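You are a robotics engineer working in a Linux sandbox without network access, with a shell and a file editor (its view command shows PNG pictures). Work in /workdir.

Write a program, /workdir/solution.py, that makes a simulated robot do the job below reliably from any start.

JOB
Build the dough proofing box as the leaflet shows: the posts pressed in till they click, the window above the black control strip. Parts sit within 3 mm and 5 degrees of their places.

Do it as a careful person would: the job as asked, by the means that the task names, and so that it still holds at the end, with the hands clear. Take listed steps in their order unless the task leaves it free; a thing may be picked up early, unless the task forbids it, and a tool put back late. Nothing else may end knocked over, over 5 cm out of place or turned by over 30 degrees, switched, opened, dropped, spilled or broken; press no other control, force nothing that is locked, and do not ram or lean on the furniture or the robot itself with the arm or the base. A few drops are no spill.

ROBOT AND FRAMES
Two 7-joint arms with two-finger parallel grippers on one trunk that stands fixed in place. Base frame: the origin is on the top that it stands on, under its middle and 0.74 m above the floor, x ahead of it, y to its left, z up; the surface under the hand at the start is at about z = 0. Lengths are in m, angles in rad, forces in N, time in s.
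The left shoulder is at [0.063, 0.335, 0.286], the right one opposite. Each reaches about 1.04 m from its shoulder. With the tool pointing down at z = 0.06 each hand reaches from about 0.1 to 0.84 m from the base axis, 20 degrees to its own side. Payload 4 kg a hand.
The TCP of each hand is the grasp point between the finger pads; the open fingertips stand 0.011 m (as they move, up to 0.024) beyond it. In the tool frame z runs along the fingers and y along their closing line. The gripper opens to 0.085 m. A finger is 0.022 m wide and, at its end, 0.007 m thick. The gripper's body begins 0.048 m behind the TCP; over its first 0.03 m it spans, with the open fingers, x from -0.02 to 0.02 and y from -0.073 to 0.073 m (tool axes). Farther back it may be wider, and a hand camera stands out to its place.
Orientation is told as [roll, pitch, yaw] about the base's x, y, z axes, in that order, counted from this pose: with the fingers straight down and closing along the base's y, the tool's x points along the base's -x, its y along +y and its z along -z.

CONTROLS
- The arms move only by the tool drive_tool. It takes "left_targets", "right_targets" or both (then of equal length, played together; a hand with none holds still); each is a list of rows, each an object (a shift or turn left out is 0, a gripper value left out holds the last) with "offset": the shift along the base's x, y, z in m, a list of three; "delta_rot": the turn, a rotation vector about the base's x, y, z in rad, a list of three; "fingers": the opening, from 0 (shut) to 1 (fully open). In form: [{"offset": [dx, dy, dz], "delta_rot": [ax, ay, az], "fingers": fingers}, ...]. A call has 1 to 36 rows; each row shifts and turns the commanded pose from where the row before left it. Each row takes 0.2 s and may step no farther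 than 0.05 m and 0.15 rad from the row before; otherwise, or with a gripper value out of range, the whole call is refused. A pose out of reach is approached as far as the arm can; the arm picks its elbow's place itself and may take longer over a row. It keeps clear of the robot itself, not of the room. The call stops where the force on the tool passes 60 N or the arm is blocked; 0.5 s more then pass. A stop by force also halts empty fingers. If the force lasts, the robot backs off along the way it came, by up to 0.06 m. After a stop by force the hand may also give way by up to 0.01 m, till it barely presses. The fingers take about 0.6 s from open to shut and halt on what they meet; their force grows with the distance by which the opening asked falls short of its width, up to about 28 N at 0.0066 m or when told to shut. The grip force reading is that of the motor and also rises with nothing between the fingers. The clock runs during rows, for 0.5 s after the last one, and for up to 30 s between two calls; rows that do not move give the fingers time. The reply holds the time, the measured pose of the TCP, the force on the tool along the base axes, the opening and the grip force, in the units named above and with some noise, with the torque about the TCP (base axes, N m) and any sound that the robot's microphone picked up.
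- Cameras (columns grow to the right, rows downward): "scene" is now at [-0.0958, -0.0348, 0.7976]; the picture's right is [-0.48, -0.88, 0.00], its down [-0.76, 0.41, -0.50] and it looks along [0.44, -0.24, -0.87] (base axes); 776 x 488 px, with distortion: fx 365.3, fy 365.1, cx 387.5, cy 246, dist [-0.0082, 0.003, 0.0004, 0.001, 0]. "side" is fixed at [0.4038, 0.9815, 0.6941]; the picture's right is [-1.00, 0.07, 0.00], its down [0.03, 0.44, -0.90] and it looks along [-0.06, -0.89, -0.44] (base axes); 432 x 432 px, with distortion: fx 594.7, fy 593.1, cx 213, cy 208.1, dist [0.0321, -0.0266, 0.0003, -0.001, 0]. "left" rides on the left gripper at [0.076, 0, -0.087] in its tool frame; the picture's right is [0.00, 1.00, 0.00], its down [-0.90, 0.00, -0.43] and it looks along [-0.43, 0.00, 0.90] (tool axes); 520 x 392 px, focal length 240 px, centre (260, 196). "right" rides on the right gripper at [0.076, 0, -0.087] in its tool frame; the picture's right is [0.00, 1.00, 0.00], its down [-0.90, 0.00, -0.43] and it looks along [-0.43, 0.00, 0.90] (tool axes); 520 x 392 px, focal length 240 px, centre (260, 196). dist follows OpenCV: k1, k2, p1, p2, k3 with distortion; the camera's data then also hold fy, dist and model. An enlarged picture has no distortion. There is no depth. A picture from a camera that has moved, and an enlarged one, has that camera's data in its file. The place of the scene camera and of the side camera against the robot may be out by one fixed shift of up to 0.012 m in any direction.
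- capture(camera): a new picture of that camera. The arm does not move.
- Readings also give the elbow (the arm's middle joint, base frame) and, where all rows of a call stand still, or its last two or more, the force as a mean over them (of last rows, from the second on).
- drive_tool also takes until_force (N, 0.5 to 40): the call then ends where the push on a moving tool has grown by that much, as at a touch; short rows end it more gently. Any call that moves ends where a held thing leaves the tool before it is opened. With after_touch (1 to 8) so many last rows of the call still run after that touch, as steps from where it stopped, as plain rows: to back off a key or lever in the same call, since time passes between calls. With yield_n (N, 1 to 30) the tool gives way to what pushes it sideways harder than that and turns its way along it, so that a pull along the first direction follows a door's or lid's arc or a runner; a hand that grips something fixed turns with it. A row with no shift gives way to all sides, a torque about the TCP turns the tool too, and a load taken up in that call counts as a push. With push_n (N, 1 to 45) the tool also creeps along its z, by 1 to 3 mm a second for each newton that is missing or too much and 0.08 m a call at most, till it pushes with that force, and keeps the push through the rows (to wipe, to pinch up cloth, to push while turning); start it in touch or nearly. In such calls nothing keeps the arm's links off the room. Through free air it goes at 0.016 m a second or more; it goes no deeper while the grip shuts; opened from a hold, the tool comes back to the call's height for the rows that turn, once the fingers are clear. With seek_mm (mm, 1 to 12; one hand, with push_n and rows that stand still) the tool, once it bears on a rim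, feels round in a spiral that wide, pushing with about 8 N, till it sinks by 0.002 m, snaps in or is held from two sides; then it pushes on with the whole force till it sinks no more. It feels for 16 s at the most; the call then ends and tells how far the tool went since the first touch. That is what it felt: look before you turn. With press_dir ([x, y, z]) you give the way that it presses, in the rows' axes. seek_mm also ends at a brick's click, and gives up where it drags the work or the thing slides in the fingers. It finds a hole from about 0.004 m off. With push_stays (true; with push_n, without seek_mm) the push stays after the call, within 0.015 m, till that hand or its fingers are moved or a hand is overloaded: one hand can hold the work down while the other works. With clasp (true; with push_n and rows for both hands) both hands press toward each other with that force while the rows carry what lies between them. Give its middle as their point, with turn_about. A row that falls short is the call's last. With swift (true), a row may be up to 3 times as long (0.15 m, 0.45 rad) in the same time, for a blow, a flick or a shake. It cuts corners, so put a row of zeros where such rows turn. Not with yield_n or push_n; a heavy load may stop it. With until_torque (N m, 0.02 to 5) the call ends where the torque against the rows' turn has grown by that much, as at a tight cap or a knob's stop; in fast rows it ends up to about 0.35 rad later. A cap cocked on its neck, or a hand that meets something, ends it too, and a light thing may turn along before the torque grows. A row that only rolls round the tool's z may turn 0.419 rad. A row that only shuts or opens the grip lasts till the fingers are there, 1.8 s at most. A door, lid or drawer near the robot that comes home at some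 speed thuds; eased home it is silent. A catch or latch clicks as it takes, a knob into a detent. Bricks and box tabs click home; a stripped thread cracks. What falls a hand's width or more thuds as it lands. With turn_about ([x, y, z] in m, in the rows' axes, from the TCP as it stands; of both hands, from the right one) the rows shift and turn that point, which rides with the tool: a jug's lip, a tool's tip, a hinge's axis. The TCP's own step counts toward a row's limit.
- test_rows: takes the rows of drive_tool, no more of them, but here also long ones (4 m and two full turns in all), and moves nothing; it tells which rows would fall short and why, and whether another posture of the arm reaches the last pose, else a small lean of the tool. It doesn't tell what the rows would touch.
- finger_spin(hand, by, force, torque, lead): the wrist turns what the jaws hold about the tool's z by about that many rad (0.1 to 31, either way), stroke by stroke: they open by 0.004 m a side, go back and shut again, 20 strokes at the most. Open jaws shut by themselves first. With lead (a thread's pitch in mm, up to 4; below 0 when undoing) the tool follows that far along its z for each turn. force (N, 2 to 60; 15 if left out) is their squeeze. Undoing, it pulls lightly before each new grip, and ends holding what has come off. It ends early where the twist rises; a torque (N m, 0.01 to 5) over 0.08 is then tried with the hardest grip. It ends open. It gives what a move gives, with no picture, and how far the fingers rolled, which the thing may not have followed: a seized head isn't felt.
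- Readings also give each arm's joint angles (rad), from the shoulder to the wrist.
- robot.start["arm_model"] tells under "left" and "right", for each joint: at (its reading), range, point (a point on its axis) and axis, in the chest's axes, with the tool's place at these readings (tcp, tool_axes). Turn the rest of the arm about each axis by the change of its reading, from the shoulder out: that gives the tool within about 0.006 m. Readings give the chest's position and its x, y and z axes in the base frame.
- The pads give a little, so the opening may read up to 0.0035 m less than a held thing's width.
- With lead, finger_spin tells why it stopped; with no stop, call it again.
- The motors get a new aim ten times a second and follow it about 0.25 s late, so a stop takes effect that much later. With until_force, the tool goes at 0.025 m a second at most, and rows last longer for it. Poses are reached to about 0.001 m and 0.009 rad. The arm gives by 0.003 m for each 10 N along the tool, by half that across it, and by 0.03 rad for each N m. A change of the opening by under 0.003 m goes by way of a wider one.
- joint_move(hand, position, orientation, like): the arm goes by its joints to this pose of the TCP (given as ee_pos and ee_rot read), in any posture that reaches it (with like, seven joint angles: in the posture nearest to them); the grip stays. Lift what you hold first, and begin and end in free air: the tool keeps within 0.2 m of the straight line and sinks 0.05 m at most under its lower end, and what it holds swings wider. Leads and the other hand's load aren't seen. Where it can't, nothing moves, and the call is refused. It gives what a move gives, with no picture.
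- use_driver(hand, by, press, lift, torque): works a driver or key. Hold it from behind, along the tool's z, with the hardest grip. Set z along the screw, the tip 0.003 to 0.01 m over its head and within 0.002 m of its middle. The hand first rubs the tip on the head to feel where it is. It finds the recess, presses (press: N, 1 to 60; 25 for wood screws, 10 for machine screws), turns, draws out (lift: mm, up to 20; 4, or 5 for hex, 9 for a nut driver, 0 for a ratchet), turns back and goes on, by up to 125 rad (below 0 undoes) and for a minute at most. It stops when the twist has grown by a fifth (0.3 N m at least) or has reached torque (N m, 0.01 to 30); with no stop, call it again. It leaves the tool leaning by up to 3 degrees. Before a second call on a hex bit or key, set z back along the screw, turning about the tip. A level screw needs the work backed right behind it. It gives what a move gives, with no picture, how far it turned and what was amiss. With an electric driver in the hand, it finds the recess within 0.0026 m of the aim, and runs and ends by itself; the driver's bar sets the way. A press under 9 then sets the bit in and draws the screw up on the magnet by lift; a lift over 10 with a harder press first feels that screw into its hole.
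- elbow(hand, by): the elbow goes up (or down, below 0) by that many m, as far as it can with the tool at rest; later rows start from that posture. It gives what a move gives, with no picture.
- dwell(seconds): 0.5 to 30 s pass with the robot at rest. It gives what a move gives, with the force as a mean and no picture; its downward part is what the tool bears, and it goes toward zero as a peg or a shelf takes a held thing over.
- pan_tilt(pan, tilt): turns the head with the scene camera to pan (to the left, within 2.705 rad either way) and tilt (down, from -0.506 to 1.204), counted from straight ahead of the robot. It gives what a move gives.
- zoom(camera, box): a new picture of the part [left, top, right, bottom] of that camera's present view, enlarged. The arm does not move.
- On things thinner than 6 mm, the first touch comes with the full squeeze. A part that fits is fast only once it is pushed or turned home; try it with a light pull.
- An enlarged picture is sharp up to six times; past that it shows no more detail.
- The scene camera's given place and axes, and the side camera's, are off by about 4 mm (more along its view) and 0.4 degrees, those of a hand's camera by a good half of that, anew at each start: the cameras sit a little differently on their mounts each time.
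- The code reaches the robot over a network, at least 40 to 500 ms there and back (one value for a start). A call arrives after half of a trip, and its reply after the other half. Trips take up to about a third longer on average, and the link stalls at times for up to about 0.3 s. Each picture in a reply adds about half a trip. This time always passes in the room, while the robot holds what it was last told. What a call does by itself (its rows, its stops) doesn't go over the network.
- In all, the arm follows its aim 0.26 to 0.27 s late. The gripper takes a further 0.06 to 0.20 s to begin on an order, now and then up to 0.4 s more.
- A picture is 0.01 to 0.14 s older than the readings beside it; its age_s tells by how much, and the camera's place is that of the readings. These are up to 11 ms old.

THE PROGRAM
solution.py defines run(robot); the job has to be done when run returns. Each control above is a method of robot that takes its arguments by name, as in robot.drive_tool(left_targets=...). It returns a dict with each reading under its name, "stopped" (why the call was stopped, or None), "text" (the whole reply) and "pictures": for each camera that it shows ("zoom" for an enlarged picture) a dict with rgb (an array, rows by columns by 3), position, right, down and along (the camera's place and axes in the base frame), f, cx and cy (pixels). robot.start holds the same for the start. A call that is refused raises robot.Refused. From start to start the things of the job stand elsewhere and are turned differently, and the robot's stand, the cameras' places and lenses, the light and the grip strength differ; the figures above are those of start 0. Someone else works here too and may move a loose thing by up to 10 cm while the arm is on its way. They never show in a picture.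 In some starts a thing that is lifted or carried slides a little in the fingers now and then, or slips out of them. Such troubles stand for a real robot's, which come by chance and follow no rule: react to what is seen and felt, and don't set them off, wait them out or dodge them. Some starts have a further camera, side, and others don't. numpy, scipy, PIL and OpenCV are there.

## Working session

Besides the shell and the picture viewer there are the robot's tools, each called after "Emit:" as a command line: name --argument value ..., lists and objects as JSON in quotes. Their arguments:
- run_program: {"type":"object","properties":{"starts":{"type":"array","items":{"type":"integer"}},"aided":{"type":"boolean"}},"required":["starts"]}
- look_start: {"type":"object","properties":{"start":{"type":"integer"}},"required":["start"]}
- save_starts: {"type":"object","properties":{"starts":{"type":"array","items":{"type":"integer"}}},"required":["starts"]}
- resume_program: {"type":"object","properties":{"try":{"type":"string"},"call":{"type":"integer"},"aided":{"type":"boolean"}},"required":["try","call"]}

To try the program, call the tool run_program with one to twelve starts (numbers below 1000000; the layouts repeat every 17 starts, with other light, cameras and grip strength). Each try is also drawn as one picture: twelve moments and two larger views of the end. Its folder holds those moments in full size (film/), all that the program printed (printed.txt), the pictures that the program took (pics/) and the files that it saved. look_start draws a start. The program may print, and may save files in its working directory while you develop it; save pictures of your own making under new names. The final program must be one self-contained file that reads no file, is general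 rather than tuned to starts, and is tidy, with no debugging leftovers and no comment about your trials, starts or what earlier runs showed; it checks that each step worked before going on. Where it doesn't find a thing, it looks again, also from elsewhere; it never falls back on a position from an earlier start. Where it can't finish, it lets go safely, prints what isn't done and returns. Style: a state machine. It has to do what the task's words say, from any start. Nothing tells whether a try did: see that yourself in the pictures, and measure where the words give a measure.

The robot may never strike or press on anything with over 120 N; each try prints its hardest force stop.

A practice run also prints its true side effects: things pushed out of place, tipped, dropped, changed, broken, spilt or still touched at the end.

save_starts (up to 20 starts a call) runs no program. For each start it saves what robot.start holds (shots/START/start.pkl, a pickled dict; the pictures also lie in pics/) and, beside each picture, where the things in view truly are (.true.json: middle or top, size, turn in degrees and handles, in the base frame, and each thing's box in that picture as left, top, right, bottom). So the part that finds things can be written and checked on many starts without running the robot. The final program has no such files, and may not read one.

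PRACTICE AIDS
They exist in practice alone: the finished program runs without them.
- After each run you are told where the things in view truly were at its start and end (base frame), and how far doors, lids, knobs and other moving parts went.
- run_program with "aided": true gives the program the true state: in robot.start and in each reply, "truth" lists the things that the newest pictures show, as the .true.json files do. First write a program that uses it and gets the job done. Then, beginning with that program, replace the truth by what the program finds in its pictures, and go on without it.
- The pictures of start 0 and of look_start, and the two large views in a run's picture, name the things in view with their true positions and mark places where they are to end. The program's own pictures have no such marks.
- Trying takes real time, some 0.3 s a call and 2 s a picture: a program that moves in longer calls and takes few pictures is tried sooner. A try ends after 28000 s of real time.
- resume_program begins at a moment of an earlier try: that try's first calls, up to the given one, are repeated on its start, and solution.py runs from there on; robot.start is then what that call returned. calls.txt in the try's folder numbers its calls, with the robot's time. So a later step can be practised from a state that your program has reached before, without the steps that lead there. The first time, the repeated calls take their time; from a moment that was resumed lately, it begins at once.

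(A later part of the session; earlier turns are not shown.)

```bash
cd /workdir; cat src/4_arm.py
```

```text
# ---------------------------------------------------------------- the robot's shape

TOOL_TO_HAND = np.diag([1.0, -1.0, -1.0])
FULL_OPENING = 0.085
CAMERA = np.array([0.0757, 0, 0.087])
MAST = [Box(frame(0.02, 0, 0.05), np.array([0.07, 0.045, 0.06])),
        Box(frame(-0.06, 0, 0.45, 0, -0.15), np.array([0.05, 0.035, 0.4]))]


def hand_boxes(pose, opening):
    """The gripper's fingers, links and palm, and its camera last."""
    boxes = []
    for side in both(1):
        pad = side * (opening / 2 + 0.005)
        boxes.append(Box(pose @ frame(0, pad, 0.002), np.array([0.012, 0.006, 0.026])))
        boxes.append(Box(pose @ frame(0, pad + side * 0.008, 0.03), np.array([0.021, 0.012, 0.022])))
        boxes.append(Box(pose @ frame(0, side * (opening / 4 + 0.036), 0.055), np.array([0.021, 0.022, 0.028])))
    boxes.append(Box(pose @ frame(0, 0, 0.1), np.array([0.033, 0.045, 0.042])))
    boxes.append(Box(pose @ frame(0.07, 0, 0.12), np.array([0.04, 0.045, 0.05])))
    return boxes


class Chain:
    """An arm's kinematics, for many sets of joint angles at once."""

    def __init__(self, model, chest):
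        self.rest = np.array(model["at"])
        self.range = np.array(model["range"])
        self.axes = unit(np.array(model["axis"]) @ chest[:3, :3].T)
        self.points = apply(chest, model["point"])
        self.hand = np.eye(4)
        self.hand[:3, :3] = Rotation.from_matrix(np.array(model["tool_axes"]).T).as_matrix() @ TOOL_TO_HAND
        self.hand[:3, 3] = model["tcp"]
        self.hand = chest @ self.hand
        self.cross = np.cross(np.eye(3), self.axes[:, None])

    def forward(self, angles):
        """The hand's poses, and a point and the axis of each joint."""
        pose = np.tile(np.eye(4), (len(angles), 1, 1))
        points, axes = [], []
        for change, point, axis, cross in zip((angles - self.rest).T[:, :, None, None], self.points, self.axes, self.cross):
            points.append(pose[:, :3, :3] @ point + pose[:, :3, 3])
            axes.append(pose[:, :3, :3] @ axis)
            joint = np.tile(np.eye(4), (len(angles), 1, 1))
            joint[:, :3, :3] += np.sin(change) * cross + (1 - np.cos(change)) * (cross @ cross)
            joint[:, :3, 3] = point - joint[:, :3, :3] @ point
            pose = pose @ joint
        return pose @ self.hand, np.stack(points, 1), np.stack(axes, 1)

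    def follow(self, angles, paths, swivel=True):
        """Follows paths of stations with the least joint motion, as the arm's own control does.

        Gives the joint angles and the joints' points along each path, and its worst miss.
        """
        targets = posed(paths)
        angles = np.broadcast_to(angles, (len(paths), 7))
        hand, points, axes = self.forward(angles)
        trail, worst = [], np.zeros(len(paths))

        def error(target):
            turn = np.cross(hand[:, :3, :3], target[:, :3, :3], axis=1).sum(2) / 2
            return np.concatenate([target[:, :3, 3] - hand[:, :3, 3], turn], 1)

        for target in np.moveaxis(targets, 1, 0):
            for _ in range(2):
                jacobian = np.concatenate([np.cross(axes, hand[:, None, :3, 3] - points), axes], 2)
                jacobian[:, 2] *= swivel
                normal = jacobian.transpose(0, 2, 1) @ jacobian + 1e-4 * np.eye(6)
                change = (jacobian @ np.linalg.solve(normal, error(target)[..., None]))[..., 0]
                angles = np.clip(angles + np.clip(change, -0.5, 0.5), *self.range.T)
                hand, points, axes = self.forward(angles)
            worst = np.maximum(worst, np.linalg.norm(error(target) * [1, 1, 1, 0.2, 0.2, 0.2], axis=1))
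            trail.append((angles, points))
        return *(np.stack(values, 1) for values in zip(*trail)), worst

    def upright(self, stations):
        """The joint angles that reach each station with the elbow straight up and the wrist least twisted."""
        azimuth = np.arctan2(*(stations[:, :2] - self.points[0, :2]).T[::-1])
        angles = np.tile([0, 0.3, 0, 1.7, 0, np.pi - 2, 0], (len(stations), 1))
        angles[:, 0] = azimuth * np.sign(self.axes[0, 2])
        start, end = station(self.forward(angles)[0]), stations.copy()
        end[:, 3] = start[:, 3] + wrap(end[:, 3] - start[:, 3])
        return self.follow(angles, between(start, end, 12), swivel=False)[0][:, -1]

    def strain(self, angles):
        """A cost that grows as joints near their limits, or the wrist straightens, along each path."""
        low = (angles - np.maximum(self.range[:, 0], [-9, -9, -9, -9, -9, 0.15, -9])) / [0.5, 0.3, 0.5, 0.55, 0.5, 0.3, 0.5]
        high = (self.range[:, 1] - angles) / [0.5, 0.3, 0.5, 0.17, 0.5, 0.3, 0.5]
        room = np.minimum(low, high).min(1)
        return np.where(room.min(1) < 0.15, np.inf, 5 * (np.maximum(1 - room, 0) ** 2).sum(1))

    def boxes(self, angles):
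        """The column, upper arm, forearm and wrist."""
        hand, points, _ = (value[0] for value in self.forward(np.array([angles])))
        ends = [points[0] * [1, 1, 0], points[1], points[3], points[5], apply(hand, [0, 0, 0.17])]
        return [rod(start, end, 0.05) for start, end in zip(ends, ends[1:])]


# Balls (x, y, z, radius) that enclose a hand, in its frame: behind the fingers, and roughly as a whole.
PALM_BALLS = np.array([(0, 0, 0.072, 0.024), (0, 0, 0.1, 0.045), (0.085, 0, 0.1, 0.03), (0, 0, 0.165, 0.047),
                       (0.05, -0.022, 0.155, 0.028), (0.05, 0.022, 0.155, 0.028), (0, 0, 0.24, 0.048)])
HAND_BALLS = np.concatenate([grid(0, both(0.035), -0.003, 0.018), grid(0, both(0.047), 0.05, 0.028), PALM_BALLS[1:]])


def finger_length(opening):
    """How far the fingertips stand beyond the TCP."""
    return 0.024 - 0.013 * (opening / FULL_OPENING) ** 2


def hand_balls(opening):
    """Balls that closely enclose a hand whose fingers stand this far apart."""
    pad, tip = opening / 2, -finger_length(opening)
    return np.concatenate([grid(spread(0.0075, 3), both(pad + 0.0037), (tip + 0.0037, tip + 0.011), 0.0037),
                           grid(both(0.005), both(pad + 0.007), (tip + 0.02, tip + 0.032), 0.007),
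                           grid(both(0.008), both(pad + 0.013), tip + 0.05, 0.013),
                           grid(both(0.005), both(pad + 0.024), tip + 0.058, 0.008),
                           grid(0, both(pad / 2 + 0.031), 0.06, 0.022),
                           grid(0, both(pad / 6 + 0.051), pad / 2 + 0.07, 0.013), PALM_BALLS])


ROW_STEP, ROW_TURN, MOST_ROWS = 0.044, 0.14, 36
LIFTS = (0, 0.025, 0.05, 0.09, 0.13, 0.17, 0.22)


class Trouble(Exception):
    """A step can't be carried out."""


class Dropped(Trouble):
    """The part has left the fingers."""


class Stuck(Trouble):
    """The job can't go on."""


def rows_needed(start, end):
    """How many full rows lie between two stations."""
    change = end - start
    turn = np.abs(change[..., 3]) + np.linalg.norm(change[..., 4:], axis=-1)
    return np.maximum(np.linalg.norm(change[..., :3], axis=-1) / ROW_STEP, turn / ROW_TURN)


def between(start, end, count):
    """Evenly spaced stations after each start, up to its end."""
    return start[..., None, :] + (end - start)[..., None, :] * np.linspace(0, 1, count + 1)[1:, None]


def eased(leg, pace):
    """Stations along a leg, one a row, that speed up from its start and slow down to its end."""
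    marks = np.concatenate([[0], np.cumsum(rows_needed(leg[:-1], leg[1:]))]) / pace
    count = int(np.ceil(marks[-1] + 2)) if marks[-1] > 0.6 else 1
    speed = np.minimum(np.minimum(np.arange(1, count + 1), np.arange(count, 0, -1)) / 3, 1)
    return np.column_stack([np.interp(np.cumsum(speed) / speed.sum() * marks[-1], marks, column) for column in leg.T])


class Link:
    """The robot's controls, its latest readings, and whether it has heard a part click home."""

    def __init__(self, robot):
        self.robot, self.readings, self.clicked = robot, robot.start, False

    def call(self, control, **arguments):
        try:
            reply = getattr(self.robot, control)(**arguments)
        except self.robot.Refused as refusal:
            raise Trouble(f"{control} was refused: {refusal}") from refusal
        if "left_ee_pos" in reply:
            self.readings = reply
        self.clicked |= "snap" in str(reply.get("heard"))
        return reply


class Arm:
    """One arm: its readings, the cost of its postures and its moves. A station is (x, y, z, yaw, pitch, roll)."""

    def __init__(self, link, side):
        self.link, self.side, self.other = link, side, None
        self.outward = 1 if side == "left" else -1
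        chest = np.eye(4)
        chest[:3] = np.column_stack([*link.readings["chest axes"], link.readings["chest position"]])
        self.chain = Chain(link.readings["arm_model"][side], chest)
        self.shoulder = self.chain.points[0, :2]

    def reading(self, name):
        return self.link.readings[f"{self.side}_{name}"]

    @property
    def pose(self):
        turn = Rotation.from_euler("xyz", self.reading("ee_rot")).as_rotvec()
        return rigid(self.reading("ee_pos"), turn) @ frame(yaw=np.pi)

    @property
    def angles(self):
        return np.array(self.reading("joint angles"))

    def links(self):
        return self.chain.boxes(self.angles)

    def gripper(self):
        return hand_boxes(self.pose, self.reading("opening"))

    def body(self):
        """The arm and its hand, with the margin that the robot keeps between its arms."""
        return [padded(box, 0.017) for box in self.links() + self.gripper()[-4:]]

    def body_at(self, pose):
        """The arm and its shut hand, as they would stand at this pose."""
        return self.chain.boxes(self.chain.upright(station(pose)[None])[0]) + hand_boxes(pose, 0)[-4:]

    def clearance(self, paths, joints, boxes, balls=HAND_BALLS):
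        """How close the forearm, and the balls that ride on the hand, come to the boxes along each path."""
        elbow, wrist = joints[:, :, 3:4], joints[:, :, 5:6]
        forearm = elbow + (wrist - elbow) * np.linspace(0, 1, 4)[:, None]
        centres = np.concatenate([apply(posed(paths), balls[:, :3]), forearm], 2).reshape(len(paths), -1, 3)
        radii = np.tile(np.concatenate([balls[:, 3], [0.06, 0.05, 0.05, 0.055]]), paths.shape[1])
        return np.min([(distance(box, centres) - radii).min(1) for box in boxes], 0)

    def rate(self, stations, boxes, rise=0.0, things=()):
        """The cost of coming down on each station from that far above; infinite where the arm can't.

        Hand and forearm keep clear of the boxes, the forearm of the things too.
        """
        high = stations + [0, 0, rise, 0, 0, 0]
        paths = np.concatenate([high[:, None], between(high, stations, 4)], 1)
        angles, joints, miss = self.chain.follow(self.chain.upright(high), paths)
        room = np.minimum(self.clearance(paths, joints, boxes),
                          self.clearance(paths[:, -1:], joints[:, -1:], [TABLE_TOP, *things], HAND_BALLS[:0]))
        cost = self.chain.strain(angles) + 6 * np.maximum(1 - room / 0.04, 0) ** 2 + 0.1 * angles[:, -1, 6] ** 2
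        return np.where((miss > 0.003) | (room < 0), np.inf, cost)

    def relax(self, boxes):
        """Brings an elbow that has drifted to the side back up, if the joints' way there is clear."""
        goal = self.chain.upright(station(self.pose)[None])
        hands, joints, _ = self.chain.forward(between(self.angles, goal[0], 8))
        drifted = np.abs(self.angles - goal[0])[[2, 4]].max() > 0.45 and np.isfinite(self.chain.strain(goal[None])[0])
        if drifted and self.clearance(station(hands)[None], joints[None], boxes)[0] > 0.02:
            with contextlib.suppress(Trouble):
                self.link.call("joint_move", hand=self.side, position=self.reading("ee_pos"),
                               orientation=self.reading("ee_rot"), like=goal[0].tolist())

    def route(self, goal, fixed, loose, load, lowest):
        """Three legs to the goal: up, round the shoulder and down, clear of the fixed and over the loose boxes."""
        ends = np.array([station(self.pose), goal])
        radial = ends[:, :2] - self.shoulder
        polar = np.column_stack([np.linalg.norm(radial, axis=1), np.arctan2(radial[:, 1], radial[:, 0]), ends[:, 2:]])
        turn = wrap(goal[3] - ends[0, 3])
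        hump = np.sin(np.linspace(0, np.pi, 21))
        best = (np.inf, None)
        for bulges in ((0,), (-0.24, -0.16, -0.08, 0.08, 0.16)):
            options = grid((turn, turn - np.copysign(2 * np.pi, turn)), lowest + np.array(LIFTS), bulges)
            tops = np.tile(polar, (len(options), 1, 1))
            tops[:, :, 2] = np.maximum(tops[:, :, 2], options[:, 1:2])
            tops[:, 1, 3] = ends[0, 3] + options[:, 0]
            sweep = np.concatenate([tops[:, :1], between(tops[:, 0], tops[:, 1], 20)], 1)
            radius, azimuth = sweep[..., 0] + options[:, 2:] * hump, sweep[..., 1]
            sweep[..., :2] = self.shoulder + radius[..., None] * np.stack([np.cos(azimuth), np.sin(azimuth)], -1)
            last = sweep[:, -1].copy()
            last[:, 2] = goal[2]
            paths = np.concatenate([between(ends[0], sweep[:, 0], 4), sweep[:, 1:], between(sweep[:, -1], last, 4)], 1)
            angles, joints, miss = self.chain.follow(self.angles, paths)
            level, balls = slice(3, 24), np.vstack([HAND_BALLS, load])
            room = np.minimum(self.clearance(paths, joints, fixed),
                              self.clearance(paths[:, level], joints[:, level], fixed + loose, balls))
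            penalty = 40 * np.maximum(1 - room / 0.03, 0) ** 2 + 2 * np.minimum(self.chain.strain(angles), 20)
            penalty += 8 * np.maximum(np.abs(angles[:, -1, 2]) - 0.8, 0)
            cost = np.where((miss > 0.01) | (room < -0.01), np.inf,
                            penalty + 2 * angles[:, -1, 6] ** 2 + rows_needed(paths[:, :-1], paths[:, 1:]).sum(1))
            index = np.argmin(cost)
            if cost[index] < best[0]:
                best = (cost[index], [sweep[index, :1], sweep[index, 1:], last[index, None]])
                if penalty[index] < 2:
                    break
        if best[1] is None:
            raise Trouble(f"the {self.side} arm has no clear way")
        return best[1]

    def drive(self, legs, pace=1.0, fingers=None, **options):
        """Moves along legs of stations, counted from the measured pose. Gives why it stopped, or None."""
        poses, last = [self.pose], station(self.pose)
        for leg in legs:
            leg = np.vstack([last, leg])
            leg[:, 3] = np.unwrap(leg[:, 3])
            if rows_needed(leg[:-1], leg[1:]).sum() > 0.02 or len(legs) == 1:
                poses += list(posed(eased(leg, pace)))
                last = leg[-1]
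        rows = [{"offset": (new[:3, 3] - old[:3, 3]).tolist(),
                 "delta_rot": Rotation.from_matrix(new[:3, :3] @ old[:3, :3].T).as_rotvec().tolist()}
                for old, new in zip(poses, poses[1:] + poses[-1:])]
        if fingers is not None:
            rows[0]["fingers"] = min(fingers / FULL_OPENING, 1.0)
        for first in range(0, len(rows), MOST_ROWS):
            reply = self.link.call("drive_tool", **{f"{self.side}_targets": rows[first:first + MOST_ROWS]}, **options)
            if reply["stopped"]:
                return reply["stopped"]
        return None

    def move(self, pose, **options):
        return self.drive([station(pose)], **options)

    def settle(self, pose):
        """Takes out what the play in the joints has left between the hand and this pose."""
        for _ in range(3):
            shift, turn = gap(self.pose, pose)
            if (shift < 0.0004 and turn < 0.003) or self.move(pose):
                break

    def touch(self, shift, force):
        """Moves slowly by this shift at most, till the hand meets something. Tells whether it did."""
        return bool(self.move(frame(*shift) @ self.pose, pace=0.05, until_force=force))

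    def load(self):
        """The mean force and the torque on the hand at rest."""
        self.link.call("dwell", seconds=0.5)
        return np.array([self.reading("mean force"), self.reading("torque")])

    def set_fingers(self, opening):
        self.link.call("drive_tool", **{f"{self.side}_targets": [{"fingers": min(opening / FULL_OPENING, 1.0)}]})
```

```bash
cd /workdir; sed -n 288,312p src/7_builder.py; cat src/6_planner.py
```

```text
        arm.move(frame(*self.planner.way_up(arm, part)) @ arm.pose, pace=0.25)
        self.check_hold()
        return self.carry if part.kind.slender or self.measure_hold() or self.tries > 3 else self.let_go

    # ------------------------------------------------------------ states: seating a part

    def carry(self):
        """Takes the part over the seat that suits its grip best, unless the other hand does better."""
        part, arm = self.part, self.arm
        cost, index, _ = least(self.planner.seatings(arm, part, part.grip[None]))
        if part.kind.slender and cost > HAND_OVER:
            meeting = self.planner.meeting(part)
            if meeting.cost + HAND_OVER < cost:
                self.plan = meeting
                return self.hand_over
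        if self.unsure:
            return self.inspect
        if np.isinf(cost):
            raise Trouble(f"the {arm.side} arm can't take the {part.name} to its seat")
        self.place, self.misses, self.nudge = self.world.free_seats(part)[index], 0, np.zeros(2)
        self.travel(arm, raised(self.hand_at_seat(), max(part.kind.entry + 0.034, 0.1) - self.place[2, 3]))
        return self.align

    def inspect(self):
        """Looks where the base is, and shows both faces of a panel to the head to see how it sits in the fingers."""


# ---------------------------------------------------------------- planning

# Poses of the hand in the part's frame: reach as the fingers shut, grip once they hold it (and it is turned upright).
Fetch = namedtuple("Fetch", "cost arm reach grip")
Scoop = namedtuple("Scoop", "cost arm reach grip")
Meeting = namedtuple("Meeting", "cost arm reach grip giver_pose")
Raising = namedtuple("Raising", "cost arm grip hinge backstop")
Drag = namedtuple("Drag", "cost arm start shift")
NO_PLAN = Fetch(np.inf, None, None, None)
HAND_OVER = 12      # what it costs to pass a part to the other hand
HANDS_APART = 0.012
BACK_OFF = 0.055    # how far behind a slanting grip the hand comes down
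# As a flat panel is tipped up: its slope, and how far the fingers that lift it lean back.
TIPPING = np.array([(0, 0), (0.08, 0), (0.25, 0), (0.45, 0), (0.65, 0.1), (0.85, 0.2), (1, 0.3), (1.15, 0.45), (1.33, 0.72)])


def cheapest(plans):
    return min([NO_PLAN, *plans], key=lambda plan: plan.cost)


def least(costs):
    """The lowest cost and its index along each axis."""
    return costs.min(), *np.unravel_index(np.argmin(costs), costs.shape)


def end_on(kind):
    """What turns a grip on a panel's top into one on its end."""
    return kind.centre @ frame(pitch=np.pi / 2) @ frame(z=kind.size[0] / 2 - PANEL_HEIGHT)


def grips_on(kind, freedom):
    """Poses of the hand in a part's frame, and how awkward each is. Freedom 0 gives the plain ones, 2 all."""
    yaws = np.arange(kind.headings) * 2 * np.pi / kind.headings
    if freedom == 2 and kind is POST:
        height, yaw, lean, back = grid((0.125, 0.11, 0.09, 0.065, 0.04, 0.015), yaws, spread(2.4, 19),
                                       (0, 0.008, 0.016, 0.02, 0.024, 0.028)).T
        grips = frame(0, 0, height, yaw, lean) @ frame(z=back)
        awkward = 25 * (kind.grip_height - height) + 150 * back
    else:
        offsets = (0, kind.offsets, kind.offsets + (-0.03, 0.03, -0.045, 0.045) * (kind in PANELS))[freedom]
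        offset, yaw, lean = grid(offsets, yaws, (0, spread(0.45, 7), spread(0.9, 7))[freedom]).T
        grips = frame(offset, 0, kind.grip_height + 0.008 * np.abs(lean), yaw, lean)
        awkward = 40 * np.abs(offset) + 0.5 * np.abs(np.sin(yaw)) * (kind is POST)
    awkward = awkward + 4 * np.abs(lean) + 3 * np.maximum(np.sin(lean), 0)
    if freedom == 2 and kind in PANELS:
        grips, awkward = np.concatenate([grips, end_on(kind) @ grips]), np.tile(awkward, 2)
    clear = room_left(solid(kind, np.eye(4)), PALM_BALLS, grips) > 0.003
    return grips[clear], awkward[clear]


def scoops_on(kind):
    """Grips on a panel that begin askew, with one finger slipped under its edge: reaches, grips and awkwardness."""
    depth, roll, offset, yaw, lean = grid((0.015, 0.021, 0.028), (*both(0.3), *both(0.55), *both(0.8), *both(1)),
                                          spread(0.048, 7), (0, np.pi), spread(0.8, 7)).T
    grips = frame(offset, 0, -depth, yaw, lean) @ frame(z=finger_length(0))
    reaches = frame(z=PANEL_HEIGHT, roll=roll) @ frame(y=-0.011 * np.sign(roll)) @ grips
    awkward = 1 + 40 * np.abs(offset) + 6 * np.abs(lean) + 6 * roll ** 4 + 0.1 / (depth - 0.008)
    clear = room_left(solid(kind, np.eye(4)), hand_balls(kind.gape), reaches) > 0.001
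    edges = np.array([np.eye(4), end_on(kind)])[:, None]
    reaches, grips = ((edges @ poses[clear]).reshape(-1, 4, 4) for poses in (reaches, raised(grips, PANEL_HEIGHT)))
    return reaches, grips, np.tile(awkward[clear], 2)


def grip_balls(kind):
    """Balls that enclose a hand as it comes up to a part and shuts on it."""
    return np.concatenate([hand_balls(kind.gape), hand_balls(kind.width), PALM_BALLS + [0, 0, BACK_OFF, 0]])


def hands_apart(kind, grips, others):
    """Whether a second hand has room, at each of the other grips, beside one at each of the first."""
    balls = hand_balls(kind.width), hand_balls(kind.gape)
    return np.array([ball_gap(*balls, inverse(grip) @ others) > HANDS_APART for grip in grips])


def fingertip(point, lean, heading):
    """The pose of a shut hand, its wrist leaning toward y, whose fingertips have their edge toward -y at the point."""
    return rigid(point, (-lean, 0, 0)) @ frame(0, 0.006, finger_length(0), heading)


class Hinge(namedtuple("Hinge", "pose width heading")):
    """The edge that a flat panel is tipped up about: its frame has y toward the edge that is lifted."""

    def lifter(self, slope, lean, beyond=0.0):
        """The pose of the hand whose shut fingers press on the lifted edge."""
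        return self.pose @ fingertip(apply(frame(roll=slope), (0, self.width + beyond, 0.0005)), lean, self.heading)

    def catcher(self):
        """The pose of the hand that grips the lifted edge."""
        return self.pose @ frame(roll=1.2) @ frame(y=self.width - 0.0085, roll=-np.pi / 2) @ frame(yaw=self.heading)

    def backstops(self):
        """Poses of the hand whose shut fingers keep the panel from sliding."""
        return np.array([self.pose @ frame(0, -0.014, 0, turn) @ fingertip((0, 0, 0), -lean, heading)
                         for turn, lean, heading in grid(spread(0.6, 3), (0.5, 0.65, 0.8), (0, np.pi))])


class Planner:
    """Weighs the ways to do a step by what they ask of the arms. A way that is shut costs infinity."""

    def __init__(self, world, eyes):
        self.world, self.eyes, self.arms = world, eyes, list(world.arms.values())
        self.at_rest = {}       # each arm's boxes when it is parked
        self.parked = set()
        self.failed = []        # arms and the poses at which they have failed with this part

    def bounds(self, arm):
        """What an arm has to keep clear of while the other one is parked."""
        return self.world.room() + arm.links()[:1] + self.at_rest[arm.other.side]

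    def handicap(self, arm):
        return 0.7 * (arm.side in self.parked) + 5 * (arm.side not in self.eyes.calibrated)

    def effort(self, arm, part, poses, balls, rise, bounds=None):
        """What it costs an arm to come down to each pose, with these balls clear of all but the part."""
        hands, solids = poses.reshape(-1, 4, 4), self.world.solids(part) + [self.world.unknown()]
        cost = np.full(len(hands), np.inf)
        live = np.flatnonzero((tilt(hands) < 1.75) & (room_left([TABLE_TOP], balls, hands) > -0.001))
        free = room_left(solids + [TABLE_TOP], balls, hands[live])
        live, free = live[free > -0.001], free[free > -0.001]
        if len(live):
            cost[live] = arm.rate(station(hands[live]), bounds or self.bounds(arm), rise, solids)
            cost[live] += 3 * np.maximum(1 - free / 0.003, 0)
        for other, pose in self.failed:
            apart = np.linalg.norm((hands - pose)[:, :3] * [1.5, 1.5, 1.5, 25], axis=(1, 2))
            cost += (other is arm) * (0.5 + 3 * np.exp(-apart ** 2))
        return cost.reshape(poses.shape[:-2])

    def crowding(self, part, poses, boxes):
        """What it costs to hold a part in each pose, by how near it comes to the room, the things and these boxes."""
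        room = room_left(self.world.room() + self.world.loose() + boxes, beads(solid(part.kind, np.eye(4)), 0.04), poses)
        return np.where(room < 0.015, np.inf, 100 * np.maximum(0.05 - room, 0))

    def parking(self, arm):
        """The pose of a hand out to its own side, high over the table."""
        swing, radius = grid(np.linspace(-0.2, 1.3, 7), (0.27, 0.34)).T
        azimuth = arm.outward * swing
        poses = frame(*arm.shoulder, 0.36, azimuth) @ frame(radius)
        walls = [padded(box, 0.03) for box in self.world.room()[:2]]
        return poses[np.argmin(arm.rate(station(poses), walls) - swing)]

    def vantage(self, arm, point, height, heading=None):
        """The cost and the pose of the hand that best shows a point from this height."""
        yaw, pitch = grid(np.arange(-np.pi, np.pi, np.pi / 8), (0, -0.25, -0.5)).T
        turns = frame(yaw=yaw, pitch=pitch)[:, :3, :3]
        sight = turns @ [-0.2, 0, -1]
        eyes = point + sight * (height / sight[:, 2:])
        stations = np.column_stack([eyes - turns @ CAMERA, yaw, pitch, 0 * yaw])
        turn = np.abs(wrap(yaw - (station(arm.pose)[3] if heading is None else heading)))
        cost = arm.rate(stations, self.bounds(arm)) + turn * (0.3 if heading is None else 2) - pitch
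        return cost.min(), frame(*stations[np.argmin(cost)])

    def tour(self, arm, point, height):
        """The poses, as far as the arm reaches them, from which it sees a point from five sides."""
        azimuth = np.arctan2(*(point[:2] - arm.shoulder)[::-1])
        sides = np.array([(-1.2, -1, 0), (-0.6, 0, -1), (0, 0, 0), (0.6, 0, 1), (1.2, 1, 0)]) * [1, height / 4, height / 4]
        stops = [self.vantage(arm, apply(frame(*point, azimuth), (ahead, aside, 0)), height, azimuth + turn)
                 for turn, ahead, aside in sides[::-1 if wrap(station(arm.pose)[3] - azimuth) > 0 else 1]]
        return [pose for cost, pose in stops if np.isfinite(cost)]

    def viewer(self, point, height):
        """The arm that is best placed to look at a point. One that holds a part looks itself, unless the part screens it."""
        def cost(arm):
            held = sum(-15 if part.kind.slender else 5 for part in self.world.on(arm.side))
            return (min(self.vantage(arm, point, height)[0], 99) + self.handicap(arm) + held
                    + 8 * np.linalg.norm(arm.shoulder - point[:2]))

        return min(self.arms, key=cost)

    def seatings(self, arm, part, grips):
        """What it costs an arm to set the part on each free seat with each grip."""
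        kind, seats = part.kind, self.world.where["base"] @ self.world.free_seats(part)
        return self.effort(arm, part, seats[:, None] @ grips, grip_balls(kind), min(kind.rise, 0.16) - 0.02)

    def onward(self, arm, part, grips):
        """What it costs to bring a part, held by each of the grips, to a seat: by this hand or by way of the other."""
        cost = self.seatings(arm, part, grips).min(0)
        if part.kind.slender and part.astray:
            plain, awkward = grips_on(part.kind, 1)
            taking = self.seatings(arm.other, part, plain).min(0) + awkward
            takers = part.kind.flips[:, None] @ plain[np.argsort(taking)[:4]]
            at_once = hands_apart(part.kind, grips, takers).any((1, 2))
            cost = np.minimum(cost, HAND_OVER + np.minimum(np.where(at_once, taking.min(), np.inf), 2 * HAND_OVER))
        return cost

    def picks(self, plan, part, pose, reaches, grips, awkward):
        """For each arm, the best of these grips on a part in this pose, as a plan of the given type."""
        kind, reaches = part.kind, part.kind.flips[:, None] @ reaches
        for arm in self.arms:
            efforts = self.effort(arm, part, pose @ reaches, grip_balls(kind), kind.rise)
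            live = np.isfinite(efforts).any(0)
            if live.any():
                cost, flip, index = least(efforts[:, live] + awkward[live] + self.onward(arm, part, grips[live]))
                yield plan(cost + self.handicap(arm), arm, reaches[flip, live][index], grips[live][index])

    def fetch(self, part, pose):
        """The best way to grip a part in this pose. Where a plain grip does well, no other is tried."""
        best = NO_PLAN
        for freedom, enough in enumerate((3.5, 12, 6)):
            grips, awkward = grips_on(part.kind, freedom)
            best = cheapest([best, *self.picks(Fetch, part, pose, grips, grips, awkward)])
            if best.cost < enough:
                return best
        if part.kind in PANELS and part.holder == part.name:
            return cheapest([best, *self.picks(Scoop, part, pose, *scoops_on(part.kind))])
        return best

    def raising(self, part, pose):
        """The best way to tip up a panel that lies flat: one hand stops an edge, the other lifts the opposite one."""
        kind, shut, plans = part.kind, hand_balls(0), []
        top = frame(z=kind.grip_height)
        for (turn, width, grip), arm in itertools.product(
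                [(np.pi / 2, PANEL_HEIGHT, top), (0, kind.size[0], end_on(kind) @ top)], self.arms):
            onward = self.onward(arm, part, grip[None])[0]
            for side, heading in grid((0, np.pi), (0, np.pi)):
                yaw = np.arctan2(pose[1, 0], pose[0, 0]) + turn + side - np.pi / 2
                hinge = Hinge(frame(*(pose @ kind.centre)[:2, 3], 0, yaw) @ frame(y=-width / 2), width, heading)
                lifts = raised(np.array([hinge.lifter(0, 0, 0.01), *[hinge.lifter(*step) for step in TIPPING[4::2]],
                                         hinge.catcher()]), 0.004)
                backstops = raised(hinge.backstops(), 0.004)
                stops = self.effort(arm.other, part, backstops, shut, 0.1, self.world.room() + arm.other.links()[:1])
                for index in np.argsort(stops)[:3]:
                    fingertips = np.array([backstops[index], lifts[0]])[:, :3, 3]
                    if np.isfinite(stops[index]) and self.world.on_table(fingertips).all():
                        bounds = self.world.room() + arm.links()[:1] + arm.other.body_at(backstops[index])
                        efforts = self.effort(arm, part, lifts, shut, 0.06, bounds)
                        cost = 5 + onward + stops[index] + efforts.mean() + efforts.max()
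                        plans.append(Raising(cost, arm, grip, hinge, raised(backstops[index], -0.004)))
        return cheapest(plans)

    def take(self, part, pose):
        """The best way to get a part in this pose into a hand."""
        flat = part.kind in PANELS and gap(pose, part.kind.laid_flat(pose))[0] < 1e-4
        return self.raising(part, pose) if flat else self.fetch(part, pose)

    def way_up(self, arm, part):
        """The shift that lifts a gripped part, and takes it off a wall or a column that it lies close beside."""
        sideways = 0.04 * frame(yaw=np.arange(8) * np.pi / 4)[:, :3, 0]
        shifts = np.vstack([np.zeros(3), sideways]) + [0, 0, 0.035]
        room = room_left(self.bounds(arm), beads(solid(part.kind, self.world.pose(part)), 0.02), frame(*shifts.T))
        in_stand = part.kind.slender and not part.astray
        return shifts[0 if in_stand or room[0] > 0.015 else np.argmax(room)]

    def showing(self, arm, part):
        """Two poses of the hand that hold a panel upright in one place, with either face to the head's camera."""
        view = View(self.eyes.whole["scene"], self.eyes.mounts["scene"])
        x, y, z, turn = grid((0.28, 0.35, 0.42, 0.49), arm.shoulder[1] + spread(0.32, 9), (0.2, 0.26), spread(0.4, 3)).T
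        places = frame(x, y, z, np.arctan2(y - view.eye[1], x - view.eye[0]) + turn + np.c_[both(np.pi / 2)])
        hands, corners = places @ inverse(part.offset), apply(places[0], shell(block(np.eye(4), part.kind.size), 0.06))
        off_centre = np.abs(view.project(corners) / view.centre - 1).max((1, 2))
        cost = self.effort(arm, part, hands, grip_balls(part.kind), 0.02).sum(0) + self.crowding(part, places[0], [])
        cost += np.where(off_centre < 0.85, 2 * np.abs(turn) + 3 * np.hypot(x - arm.pose[0, 3], y - arm.pose[1, 3]), np.inf)
        best = np.argsort(cost)[:30]
        for index in best:
            links = [padded(box, 0.01) for hand in hands[:, index] for box in arm.body_at(hand)[:4]]
            screened = first_hit(view.eye, corners[index] - view.eye, links + self.at_rest[arm.other.side])
            cost[index] += 20 * np.isfinite(screened).mean()
        index = best[np.argmin(cost[best])]
        return sorted(hands[:, index], key=lambda hand: gap(hand, arm.pose)[1]) if np.isfinite(cost[index]) else []

    def slides(self, part):
        """The shifts by which a part can slide over the table without shoving things aside, and the room where each ends."""
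        world = self.world
        shifts = grid(spread(0.3, 25), spread(0.3, 25), 0)
        points = shell(block(world.pose(part), part.kind.size), 0.014)
        core = points.mean(0) + (points - points.mean(0)) * [world.leeway.core, world.leeway.core, 1]
        footprint, track = np.array([points, core]) * [1, 1, 0] + [0, 0, 0.004]
        shifts = shifts[world.on_table(track + shifts[:, None]).all(1)]
        boxes = world.solids(part) + world.room() + [world.unknown()] + [arm.links()[0] for arm in self.arms]
        for box in boxes:
            moving = core if distance(box, track).min() < -0.003 else track
            gaps = distance(box, moving + np.linspace(0, 1, 9)[:, None, None, None] * shifts[:, None]).min(2)
            shifts = shifts[(gaps > np.minimum(gaps[0], 0.008) - 0.0015).all(0)]
        room = np.array([distance(box, footprint + np.vstack([np.zeros(3), shifts])[:, None]).min(1) for box in boxes])
        clear = (room[:, 1:] > np.minimum(room[:, :1], 0) - 0.0015).all(0)
        return shifts[clear], room.min(0)[1:][clear]

    def meeting(self, part):
        """The best way to pass a held part to the other hand."""
        kind, giver = part.kind, self.world.arms[part.holder]
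        taker, plans = giver.other, []
        grips, awkward = grips_on(kind, 2)
        apart = hands_apart(kind, part.grip[None], kind.flips[:, None] @ grips)[0]
        live = np.argsort(np.where(apart.any(0), awkward, np.inf))[:150]
        costs = np.where(apart[:, live], awkward[live] + self.onward(taker, part, grips[live]), np.inf)
        x, y, z, turn, spin = grid((0.32, 0.42, 0.52), spread(0.12, 3), (0.36, 0.42), spread(0.5, 3),
                                   np.arange(12) * np.pi / 6).T
        lines = frame(x, y, z, turn, roll=-giver.outward * np.pi / 2) @ frame(yaw=spin)
        for flip, index in zip(*np.unravel_index(np.argsort(costs, axis=None)[:8], costs.shape)):
            hands = np.array([part.grip, kind.flips[flip] @ grips[live[index]]])
            poses = lines @ inverse(rod(*apply(hands[::-1], [(0, 0, 0.12)])[:, 0], 0).pose)
            cost = costs[flip, index] + 10 * z + self.crowding(part, poses, [TABLE_TOP])
            for arm, hand in zip((giver, taker), hands):
                bounds = self.world.room() + self.world.loose() + [arm.links()[0], arm.other.links()[0]]
                cost += self.effort(arm, part, poses @ hand, grip_balls(kind), 0.03, bounds)
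            plans.append(Meeting(cost.min(), taker, hands[1], grips[live[index]], poses[np.argmin(cost)] @ part.grip))
        return cheapest(plans)

    def drag(self, part):
        """The best way to slide a part that can't be taken to where it can, or else toward the open middle."""
        kind, pose = part.kind, self.world.pose(part)
        shifts, room = self.slides(part)
        length = np.linalg.norm(shifts, axis=1)
        merit = 5 * np.minimum(room, 0.07) - np.linalg.norm(((pose @ kind.centre)[:3, 3] + shifts)[:, :2] - (0.4, 0), axis=1)
        point = apply(pose @ kind.centre, {LID: (0.06, 0, -0.008), RACK: (0, SLATS[2], 0.015)}.get(kind, (0, 0, 0)))
        starts = frame(*point, *grid(np.arange(8) * np.pi / 4, spread(0.4, 3)).T) @ frame(z=finger_length(0) + 0.008)
        screened = room_left(solid(kind, pose), hand_balls(0), raised(starts, 0.03)) < 0.003
        awkward, plans = np.where(screened, np.inf, 4 * tilt(starts)), []
        for index in distinct(np.arange(len(shifts)), merit - 0.3 * length, shifts, 0.06, 10):
            rest = self.take(part, frame(*shifts[index]) @ kind.laid_flat(pose)).cost if room[index] > 0.005 else np.inf
            if np.isinf(rest) and merit[index] > merit[np.argmin(length)] + 0.02:
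                rest = 70 - 20 * merit[index]
            for arm in self.arms if np.isfinite(rest) else ():
                ends = frame(*np.outer((0, 0.5, 1), shifts[index]).T)[:, None] @ starts
                cost, start = least(self.effort(arm, part, ends, hand_balls(0), 0.06).max(0) + awkward)
                plans.append(Drag(8 + cost + rest + 10 * length[index], arm, starts[start], shifts[index]))
        return cheapest(plans)

    def clearing(self, arm, part):
        """The pose of the hand that sets its part down where the table is clear."""
        places = self.world.table_places(0.06, np.arange(4) * np.pi / 2)
        room = np.min([distance(box, places[:, :3]) for box in self.world.loose() + self.bounds(arm)], 0)
        poses = frame(*places.T) @ part.grip
        cost = self.effort(arm, part, poses, grip_balls(part.kind), 0.1) - 100 * np.minimum(room, 0.15)
        cost += self.crowding(part, frame(*places.T), [arm.links()[0]])
        if np.isinf(cost.min()):
            raise Trouble(f"there is no place to set the {part.name} down")
        return poses[np.argmin(cost + 10 * np.linalg.norm(places[:, :2] - (0.4, 0), axis=1))]
```

```bash
cd /workdir; cat src/5_world.py
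```

```text
# ---------------------------------------------------------------- what is where

STANDS = {"post stand": POST_STAND_SIZE, "panel stand": PANEL_STAND_SIZE}
# As a rule, and at need: how far beyond the stands' middle a hand may go low, and how much of a slid part has to pass freely.
Leeway = namedtuple("Leeway", "lane core")
LEEWAYS = (Leeway(0.15, 1), Leeway(0.18, 0.8), Leeway(0.24, 0.6))


class Eyes:
    """The cameras, with the corrections found for their mounts."""

    def __init__(self, link, arms):
        self.link, self.arms = link, arms
        self.whole = dict(link.readings["pictures"])
        self.mounts = {camera: np.zeros(6) for camera in ("scene", *arms)}
        self.taken_from = {side: arm.pose for side, arm in arms.items()}
        self.calibrated = set()

    def view(self, camera, shot, close=False):
        """The picture with the robot's own body hidden; if what matters is close to a hand, only its gripper."""
        boxes = MAST[:1]
        for side, arm in self.arms.items():
            own = side == camera
            boxes = boxes + arm.links()[:2 if own else None] + arm.gripper()[:-1 if own else None]
        return View(shot, self.mounts[camera]).hide(self.arms[camera].gripper()[:-1] if close else boxes)

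    def look(self, camera, boxes=(), close=False):
        """A new picture, enlarged on the boxes if any are given."""
        if boxes:
            aim = View(self.whole[camera], self.mounts[camera])
            points = np.concatenate([shell(box, 1) for box in boxes])
            if camera in self.arms:
                points = apply(self.taken_from[camera] @ inverse(self.arms[camera].pose), points)
            size = np.array(aim.hidden.shape[::-1])
            pixels = np.clip(aim.project(points), 0, size)
            half = size / 2 * max((np.ptp(pixels, axis=0) / size).max(), 1 / 6)
            if half[0] < 0.45 * size[0]:
                middle = np.clip((pixels.min(0) + pixels.max(0)) / 2, half, size - half)
                box = np.round([*(middle - half), *(middle + half)]).astype(int).tolist()
                return self.view(camera, self.link.call("zoom", camera=camera, box=box)["pictures"]["zoom"], close)
        shot = self.link.call("capture", camera=camera)["pictures"][camera]
        if camera == "scene":
            self.whole[camera] = shot
        return self.view(camera, shot, close)

    def glances(self):
        """The head's view as it stands, then turned to either side."""
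        yield self.view("scene", self.whole["scene"])
        pan, tilt = self.link.readings["head pan, tilt"]
        for turn in (-0.3, 0.3, 0):
            self.link.call("pan_tilt", pan=pan + turn, tilt=tilt)
            yield self.look("scene")


class World:
    """Where the table, the base, the stands and the parts are, and how to find them in a view."""

    def __init__(self, arms):
        self.arms = arms
        self.parts = parts_in_order()
        self.where = {}
        self.leaflets = []
        self.leeway = LEEWAYS[0]

    def pose(self, part):
        return (self.arms[part.holder].pose if part.holder in self.arms else self.where[part.holder]) @ part.offset

    def on(self, holder):
        return [part for part in self.parts if part.holder == holder]

    def boxes(self, thing, pad=0.0):
        """The boxes of a thing that has been found and of the parts on it."""
        size = {"base": BASE_SIZE, **STANDS}.get(thing)
        return ([block(self.where[thing], size, pad)] if size else []) + self.part_boxes(self.on(thing), pad)

    def part_boxes(self, parts, pad=0.0):
        return [block(self.pose(part), part.kind.size, pad) for part in parts
                if part.holder in self.where or part.holder in self.arms]

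    def solids(self, skip=None):
        """The things on the table but for one part, closely boxed."""
        sizes = [("base", (*BASE_SIZE[:2], BASE_TOP)), ("post stand", POST_STAND_SIZE),
                 ("panel stand", (*PANEL_STAND_SIZE[:2], SLOT_FLOOR)), ("panel stand", RIBS_SIZE)]
        return [block(self.where[thing], size) for thing, size in sizes] + [
            box for part in self.parts if part is not skip and part.holder in self.where
            for box in solid(part.kind, self.pose(part))]

    def room(self):
        """The walls, the leaflets and the robot's mast."""
        table = self.where["table"]
        walls = [Box(table @ frame(0.5, 1), np.array([0.5, 3, 3])), Box(table @ frame(0, -0.5), np.array([3, 0.5, 3]))]
        return walls + MAST + self.leaflet_boxes()

    def leaflet_boxes(self):
        return [Box(leaflet_board(pose) @ frame(0, LEAFLET_LENGTH / 2, -0.08),
                    np.array([LEAFLET_WIDTH / 2, LEAFLET_LENGTH / 2, 0.08])) for pose in self.leaflets]

    def unknown(self):
        """The box in which anything may stand: beyond the stands, or all over the table till they are found."""
        known = all(stand in self.where for stand in STANDS)
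        edge_y = max(self.where[stand][1, 3] for stand in STANDS) + self.leeway.lane if known else -2
        return Box(frame(0, edge_y + 2), np.array([2, 2, 0.18 if known else 0.28]))

    def loose(self):
        """All that lies on the table, roughly boxed. Once its posts stand, the base counts as a closed box."""
        closed = [block(self.where["base"], (*BASE_SIZE[:2], POST_TOP))] if self.posts_stand() else []
        return [box for thing in self.where for box in self.boxes(thing)] + closed + [self.unknown()]

    def posts_stand(self):
        return all(part.holder == "base" for part in self.parts if part.kind is POST)

    def on_table(self, points):
        """Whether the points lie well within the table's front edge."""
        return apply(inverse(self.where["table"]), points)[..., 0] > 0.02 - TABLE_DEPTH

    def table_places(self, step, yaws):
        places = grid(np.arange(0.02 - TABLE_DEPTH, -0.02, step), np.arange(0.03, 1.6, step), 0, yaws)
        places[:, :3] = apply(self.where["table"], places[:, :3])
        return places

    def find_room(self, view):
        """Finds the table's corner between the two walls, and the leaflets that stand on it."""
        corners = grid(np.arange(0.55, 0.9, 0.02), np.arange(-1.5, -0.35, 0.02), 0, spread(0.12, 7))
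        self.where["table"], score = search(view, table_cues, corners, 0.02, 0.04)
        places = self.table_places(0.012, spread(0.4, 9) - np.pi / 2)
        places = places[places[:, 0] > self.where["table"][0, 3] - 0.4]
        self.leaflets = []
        for _ in range(2):
            pose, leaflet_score = search(view, leaflet_cues, places, 0.012, 0.1)
            if leaflet_score > 0.45:
                self.leaflets.append(pose)
                places = places[np.linalg.norm(places[:, :2] - pose[:2, 3], axis=1) > LEAFLET_WIDTH]
        return score > 0.2

    def looks(self, thing):
        """A thing's cues, the steps in place and in turn to search it by, and its edge model."""
        parts = self.on(thing)
        if thing == "base":
            posts = [moved(lambda eye: post_edges(eye, BASE_TOP - SOCKET_FLOOR), part.offset)
                     for part in parts if part.kind is POST]
            return corner_cues if self.posts_stand() else base_cues, 0.008, 0.1, joined(base_edges, *posts)
        if thing == "post stand":
            return post_stand_cues([part.offset[0, 3] for part in parts]), 0.008, 0.1, top_edges(POST_STAND_SIZE, LIGHT)
        if thing == "panel stand":
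            white = [(part.offset[1, 3], part.kind.size[0]) for part in parts if part.name != "window"]
            return panel_stand_cues(white), 0.008, 0.1, top_edges((*PANEL_STAND_SIZE[:2], SLOT_FLOOR), LIGHT)
        kind = parts[0].kind
        return *{PAN: (pan_cues, 0.007, 0.2), RACK: (rack_cues, 0.007, 0.1), LID: (lid_cues, 0.01, 0.12)}[kind], kind.edges

    def find(self, thing, view, reach=None):
        """Searches the view for a thing: within reach of where it was, or all over the table."""
        cues, step, turn, _ = self.looks(thing)
        last = self.where.get(thing)
        if reach:
            offsets = np.arange(-reach, reach + step, step)
            yaws = np.arange(-1, 1, turn / np.pi * 2) * np.pi / 2 if reach > 0.05 else spread(3 * turn, 7)
            places = station(last)[:4] + grid(offsets, offsets, 0, yaws)
        else:
            heading = -np.pi / 2 if last is None else station(last)[3]
            places = self.table_places(step, heading + np.arange(-np.pi / 2, np.pi / 2, turn))
        ignored = self.part_boxes([part for part in self.parts if part.holder in self.arms], 0.003)
        if not reach and (thing in self.where or thing not in STANDS):
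            ignored += [box for other in self.where if other not in (thing, "table") for box in self.boxes(other)]
        pose, score = search(view.without(ignored), cues, places, step, turn)
        found = score > (0.35 if reach else 0.55)
        if found:
            self.where[thing] = pose
            if thing == "base":
                self.face_strip(view)
        return found

    def face_strip(self, view):
        """Turns the base's frame round if the view shows the black strip on the other side."""
        places = station(self.where["base"])[:4] + grid(0, 0, 0, (0, np.pi))
        scores = match(view, strip_cues(), {LIGHT: view.layer(LIGHT, 0)}, places, 0)
        if scores[1] > max(scores[0], 0.3) and not self.on("base"):
            self.where["base"] = frame(*places[1])
        return scores.max() > 0.3

    def screens(self, thing):
        """The boxes that may screen a thing's own edges."""
        ribs = [block(self.where[thing] @ frame(y=slot), RIB_SIZE) for slot in PANEL_SLOTS if thing == "panel stand"]
        own = [part for part in self.on("base") if part.kind is POST and thing == "base"]
        others = [part for part in self.parts if part.name != thing and part not in own]
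        return ribs + self.part_boxes(own, -0.002) + self.part_boxes(others, 0.002)

    def measure(self, thing, view, doubt=0.01):
        """Fits a thing's edges in the view, starting from where it is thought to be, give or take the doubt."""
        last = self.where[thing]
        result = fit([view], self.looks(thing)[3], lambda v, _: last @ frame(*v),
                     (doubt, doubt, 0.001 if view.calibrated else 0.005, 6 * doubt),
                     (0.008, 0.005, 0.003, 0.002)[view.calibrated:], self.screens(thing))
        return result._replace(pose=result.pose @ frame(z=-result.values[2]))

    def track(self, thing, view):
        """Brings a thing's pose up to date from a close view, wherever in it the thing is now."""
        last = self.where[thing]
        fits = [self.measure(thing, view)]
        for reach in (0.025, 0.15):
            if self.find(thing, view, reach):
                fits.append(self.measure(thing, view))
                self.where[thing] = last
            sound = [result for result in fits
                     if result.support > 0.7 and result.weakest > 0.3 and result.count >= (80 if thing == "base" else 15)]
            if any(result.support > 0.8 for result in sound):
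                break
        if sound:
            self.where[thing] = max(sound, key=lambda result: result.support * result.count).pose
        return bool(sound)

    def note_shove(self, views):
        """Brings the base's pose up to date if wide views show that it has been shoved."""
        last = self.where["base"]
        if any(self.track("base", view) for view in views) and np.less(gap(last, self.where["base"]), (0.003, 0.025)).all():
            self.where["base"] = last

    def track_held(self, part, view):
        """Brings up to date how a part sits in the fingers. Tells whether the view shows it there at all."""
        hand, last = self.arms[part.holder].pose, self.pose(part)
        spin = 0.05 if part.kind is LID else 0.005

        def fits(starts, prior, reaches):
            return [fit([view], part.kind.edges, lambda v, _: start @ frame(*v) @ part.offset, prior, reaches)
                    for start in starts]

        prior = (0.003, 0.0003, 0.003, spin, 0.04, 0.005) if part.astray else (0.001, 0.0003, 0.002, spin, 0.005, 0.005)
        rises = np.arange(0.02 if part.astray else 0.004, -0.03, -0.004)
        slid = max(fits(frame(z=rises) @ hand, prior, (0.003, 0.0015, 0.0008)),
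                   key=lambda result: result.support + 0.1 * result.weakest - 6 * gap(result.pose, last)[0])
        if slid.support > 0.68 and slid.weakest > 0.25:
            part.offset = inverse(hand) @ slid.pose
            return True
        shifts = frame(z=spread(0.012, 5)) if part.kind is POST else frame(spread(0.06, 13))
        askew = max(fits(hand @ np.concatenate([shifts, frame(pitch=spread(0.5 if part.kind is POST else 1, 21))]),
                         (0.005, 0.001, 0.005, 2 * spin, 0.1, 0.02), (0.008, 0.004, 0.0015, 0.0008)),
                    key=lambda result: result.count * result.support * result.weakest)
        if askew.support > max(0.7, slid.support) + 0.05 and askew.weakest > 0.5 and askew.count > slid.count:
            part.offset, part.grip = inverse(hand) @ askew.pose, inverse(askew.pose) @ hand
            return True
        return slid.weakest > 0.2

    def slip_of(self, part, view):
        """How far a held panel that faces the camera is from where it is thought to be: along, up and turned."""
        kind, pose = part.kind, self.pose(part)
        pivot, foot = frame(*part.grip[:3, 3]), inverse(kind.centre)
        slips = grid(spread(0.025, 11), 0, spread(0.03, 13) - 0.005, 0, spread(0.7, 29))
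        poses = pose @ pivot @ frame(*slips.T) @ inverse(pivot)
        merit = likeness([Sketch(view, self.solids(part), kind.shape)], kind.shape, poses, 0.004)
        best = max((fit([view], kind.edges, lambda v, _: start @ frame(*v) @ foot,
                        (0.004, 0.01, 0.004, 0.01, 0.04, 0.01), (0.006, 0.003, 0.0015))
                    for start in distinct(poses @ kind.centre, merit, slips * [1, 1, 1, 1, 0.08], 0.008, 6)),
                   key=lambda result: result.count)
        sound = best.support > 0.72 and best.count > 80
        return station(inverse(pose @ kind.centre) @ best.pose @ kind.centre)[::2] if sound else None

    def fit_loose(self, part, views, pose, reaches):
        """Fits a part's edges in the views, free in all six ways, starting from this pose."""
        kind = part.kind
        return fit(views, loose_post_edges if kind is POST else kind.edges,
                   lambda v, _: pose @ kind.centre @ frame(*v) @ inverse(kind.centre),
                   (0.005, 0.005, 0.005, 0.1, 0.1, 0.1), reaches, self.solids(part))

    def plausible(self, part, poses):
        """Which of the poses a part may have come to rest in: over the table, not on a leaflet or where another one is."""
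        kind = part.kind
        centres = (poses @ kind.centre)[:, :3, 3]
        good = apply(poses, shell(block(np.eye(4), kind.size), 1))[..., 2].min(1) > (-0.03 if kind is LID else -0.006)
        good &= kind.slender | (tilt(poses) < 1.3)
        for pictured in self.leaflet_boxes():
            good &= distance(pictured, centres) > 0.025
        for other in self.parts:
            if other is not part and (other.kind is kind or {kind, other.kind} == {*PANELS}):
                good &= distance(block(self.pose(other), other.kind.size), centres) > 0.008
        return good

    def spot(self, part, views):
        """Searches the views for a part in any pose. Gives the likeliest poses, best first."""
        kind, last = part.kind, self.pose(part)
        sketches = [Sketch(view, self.solids(part), kind.shape) for view in views]
        poses = hunches(sketches, kind.shape)
        poses = poses[self.plausible(part, poses)]
        poses = distinct(poses, likeness(sketches, kind.shape, poses, 0.004), (poses @ kind.centre)[:, :3, 3], 0.008, 8)
        sunk = [raised(last, height - last[2, 3]) for height in (SLOT_FLOOR, part.seats[0][2, 3])]
        fits = [self.fit_loose(part, views, pose, (0.006, 0.003, 0.0015)) for pose in (*poses, *sunk)]
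        poses, support = (np.array([getattr(result, name) for result in fits]) for name in ("pose", "support"))
        beds = [TABLE_TOP, *self.solids(part), *self.leaflet_boxes()]
        room = room_left(beds, beads(solid(kind, np.eye(4)), 0.012), poses)
        resting = (room < 0.008) & (room > -0.002 - min(kind.entry - part.seats[0][2, 3], 0.018))
        merit = likeness(sketches, kind.shape, poses, 0.002) * support * resting * self.plausible(part, poses)
        good = merit > max(0.08, 0.6 * merit.max())
        return distinct(poses[good], merit[good], (poses[good] @ kind.centre)[:, :3, 3], 0.02, 3)

    def confirm(self, part, views, pose):
        """Fits a part in enlarged views, and notes its pose if they bear it out."""
        kind = part.kind
        if kind is POST:
            pose = self.fit_loose(part, views, pose, (0.004, 0.002)).pose
            ends = [groove_contrast(views, end) for end in (pose, pose @ kind.upended)]
            if min(ends) >= 0.25 * max(ends):
                return False
            pose = pose if ends[0] > ends[1] else pose @ kind.upended
        result = self.fit_loose(part, views, pose, (0.004, 0.002, 0.001))
        good = result.support > 0.6 and result.count > 100
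        if good:
            self.set_loose(part, result.pose)
        return good

    def set_loose(self, part, pose):
        """Notes that a part lies by itself in this pose."""
        flat = part.kind.laid_flat(pose)
        shift, turn = gap(pose @ part.kind.centre, flat @ part.kind.centre)
        level = shift < 0.0025 and turn < 0.05
        self.where[part.name] = flat if level else pose
        part.holder, part.offset, part.astray = part.name, np.eye(4), part.kind.slender or not level

    def free_seats(self, part):
        """The poses in the base's frame in which the part may end."""
        taken = [other.offset for other in self.on("base") if other.kind is part.kind and other is not part]
        return np.array([seat @ frame(yaw=turn) for seat in part.seats for turn in part.kind.turns
                         if all(gap(seat, other)[0] > 0.02 for other in taken)])

    def seat_under(self, part):
        """The free seat on which a loose part sits, or None."""
        poses = inverse(self.where["base"]) @ self.pose(part) @ part.kind.flips
        poses[:, 2, 3] = np.maximum(poses[:, 2, 3], part.seats[0][2, 3])
        seats = [seat for seat in self.free_seats(part) for pose in poses if np.less(gap(seat, pose), (0.003, 0.07)).all()]
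        return seats[0] if seats else None
```

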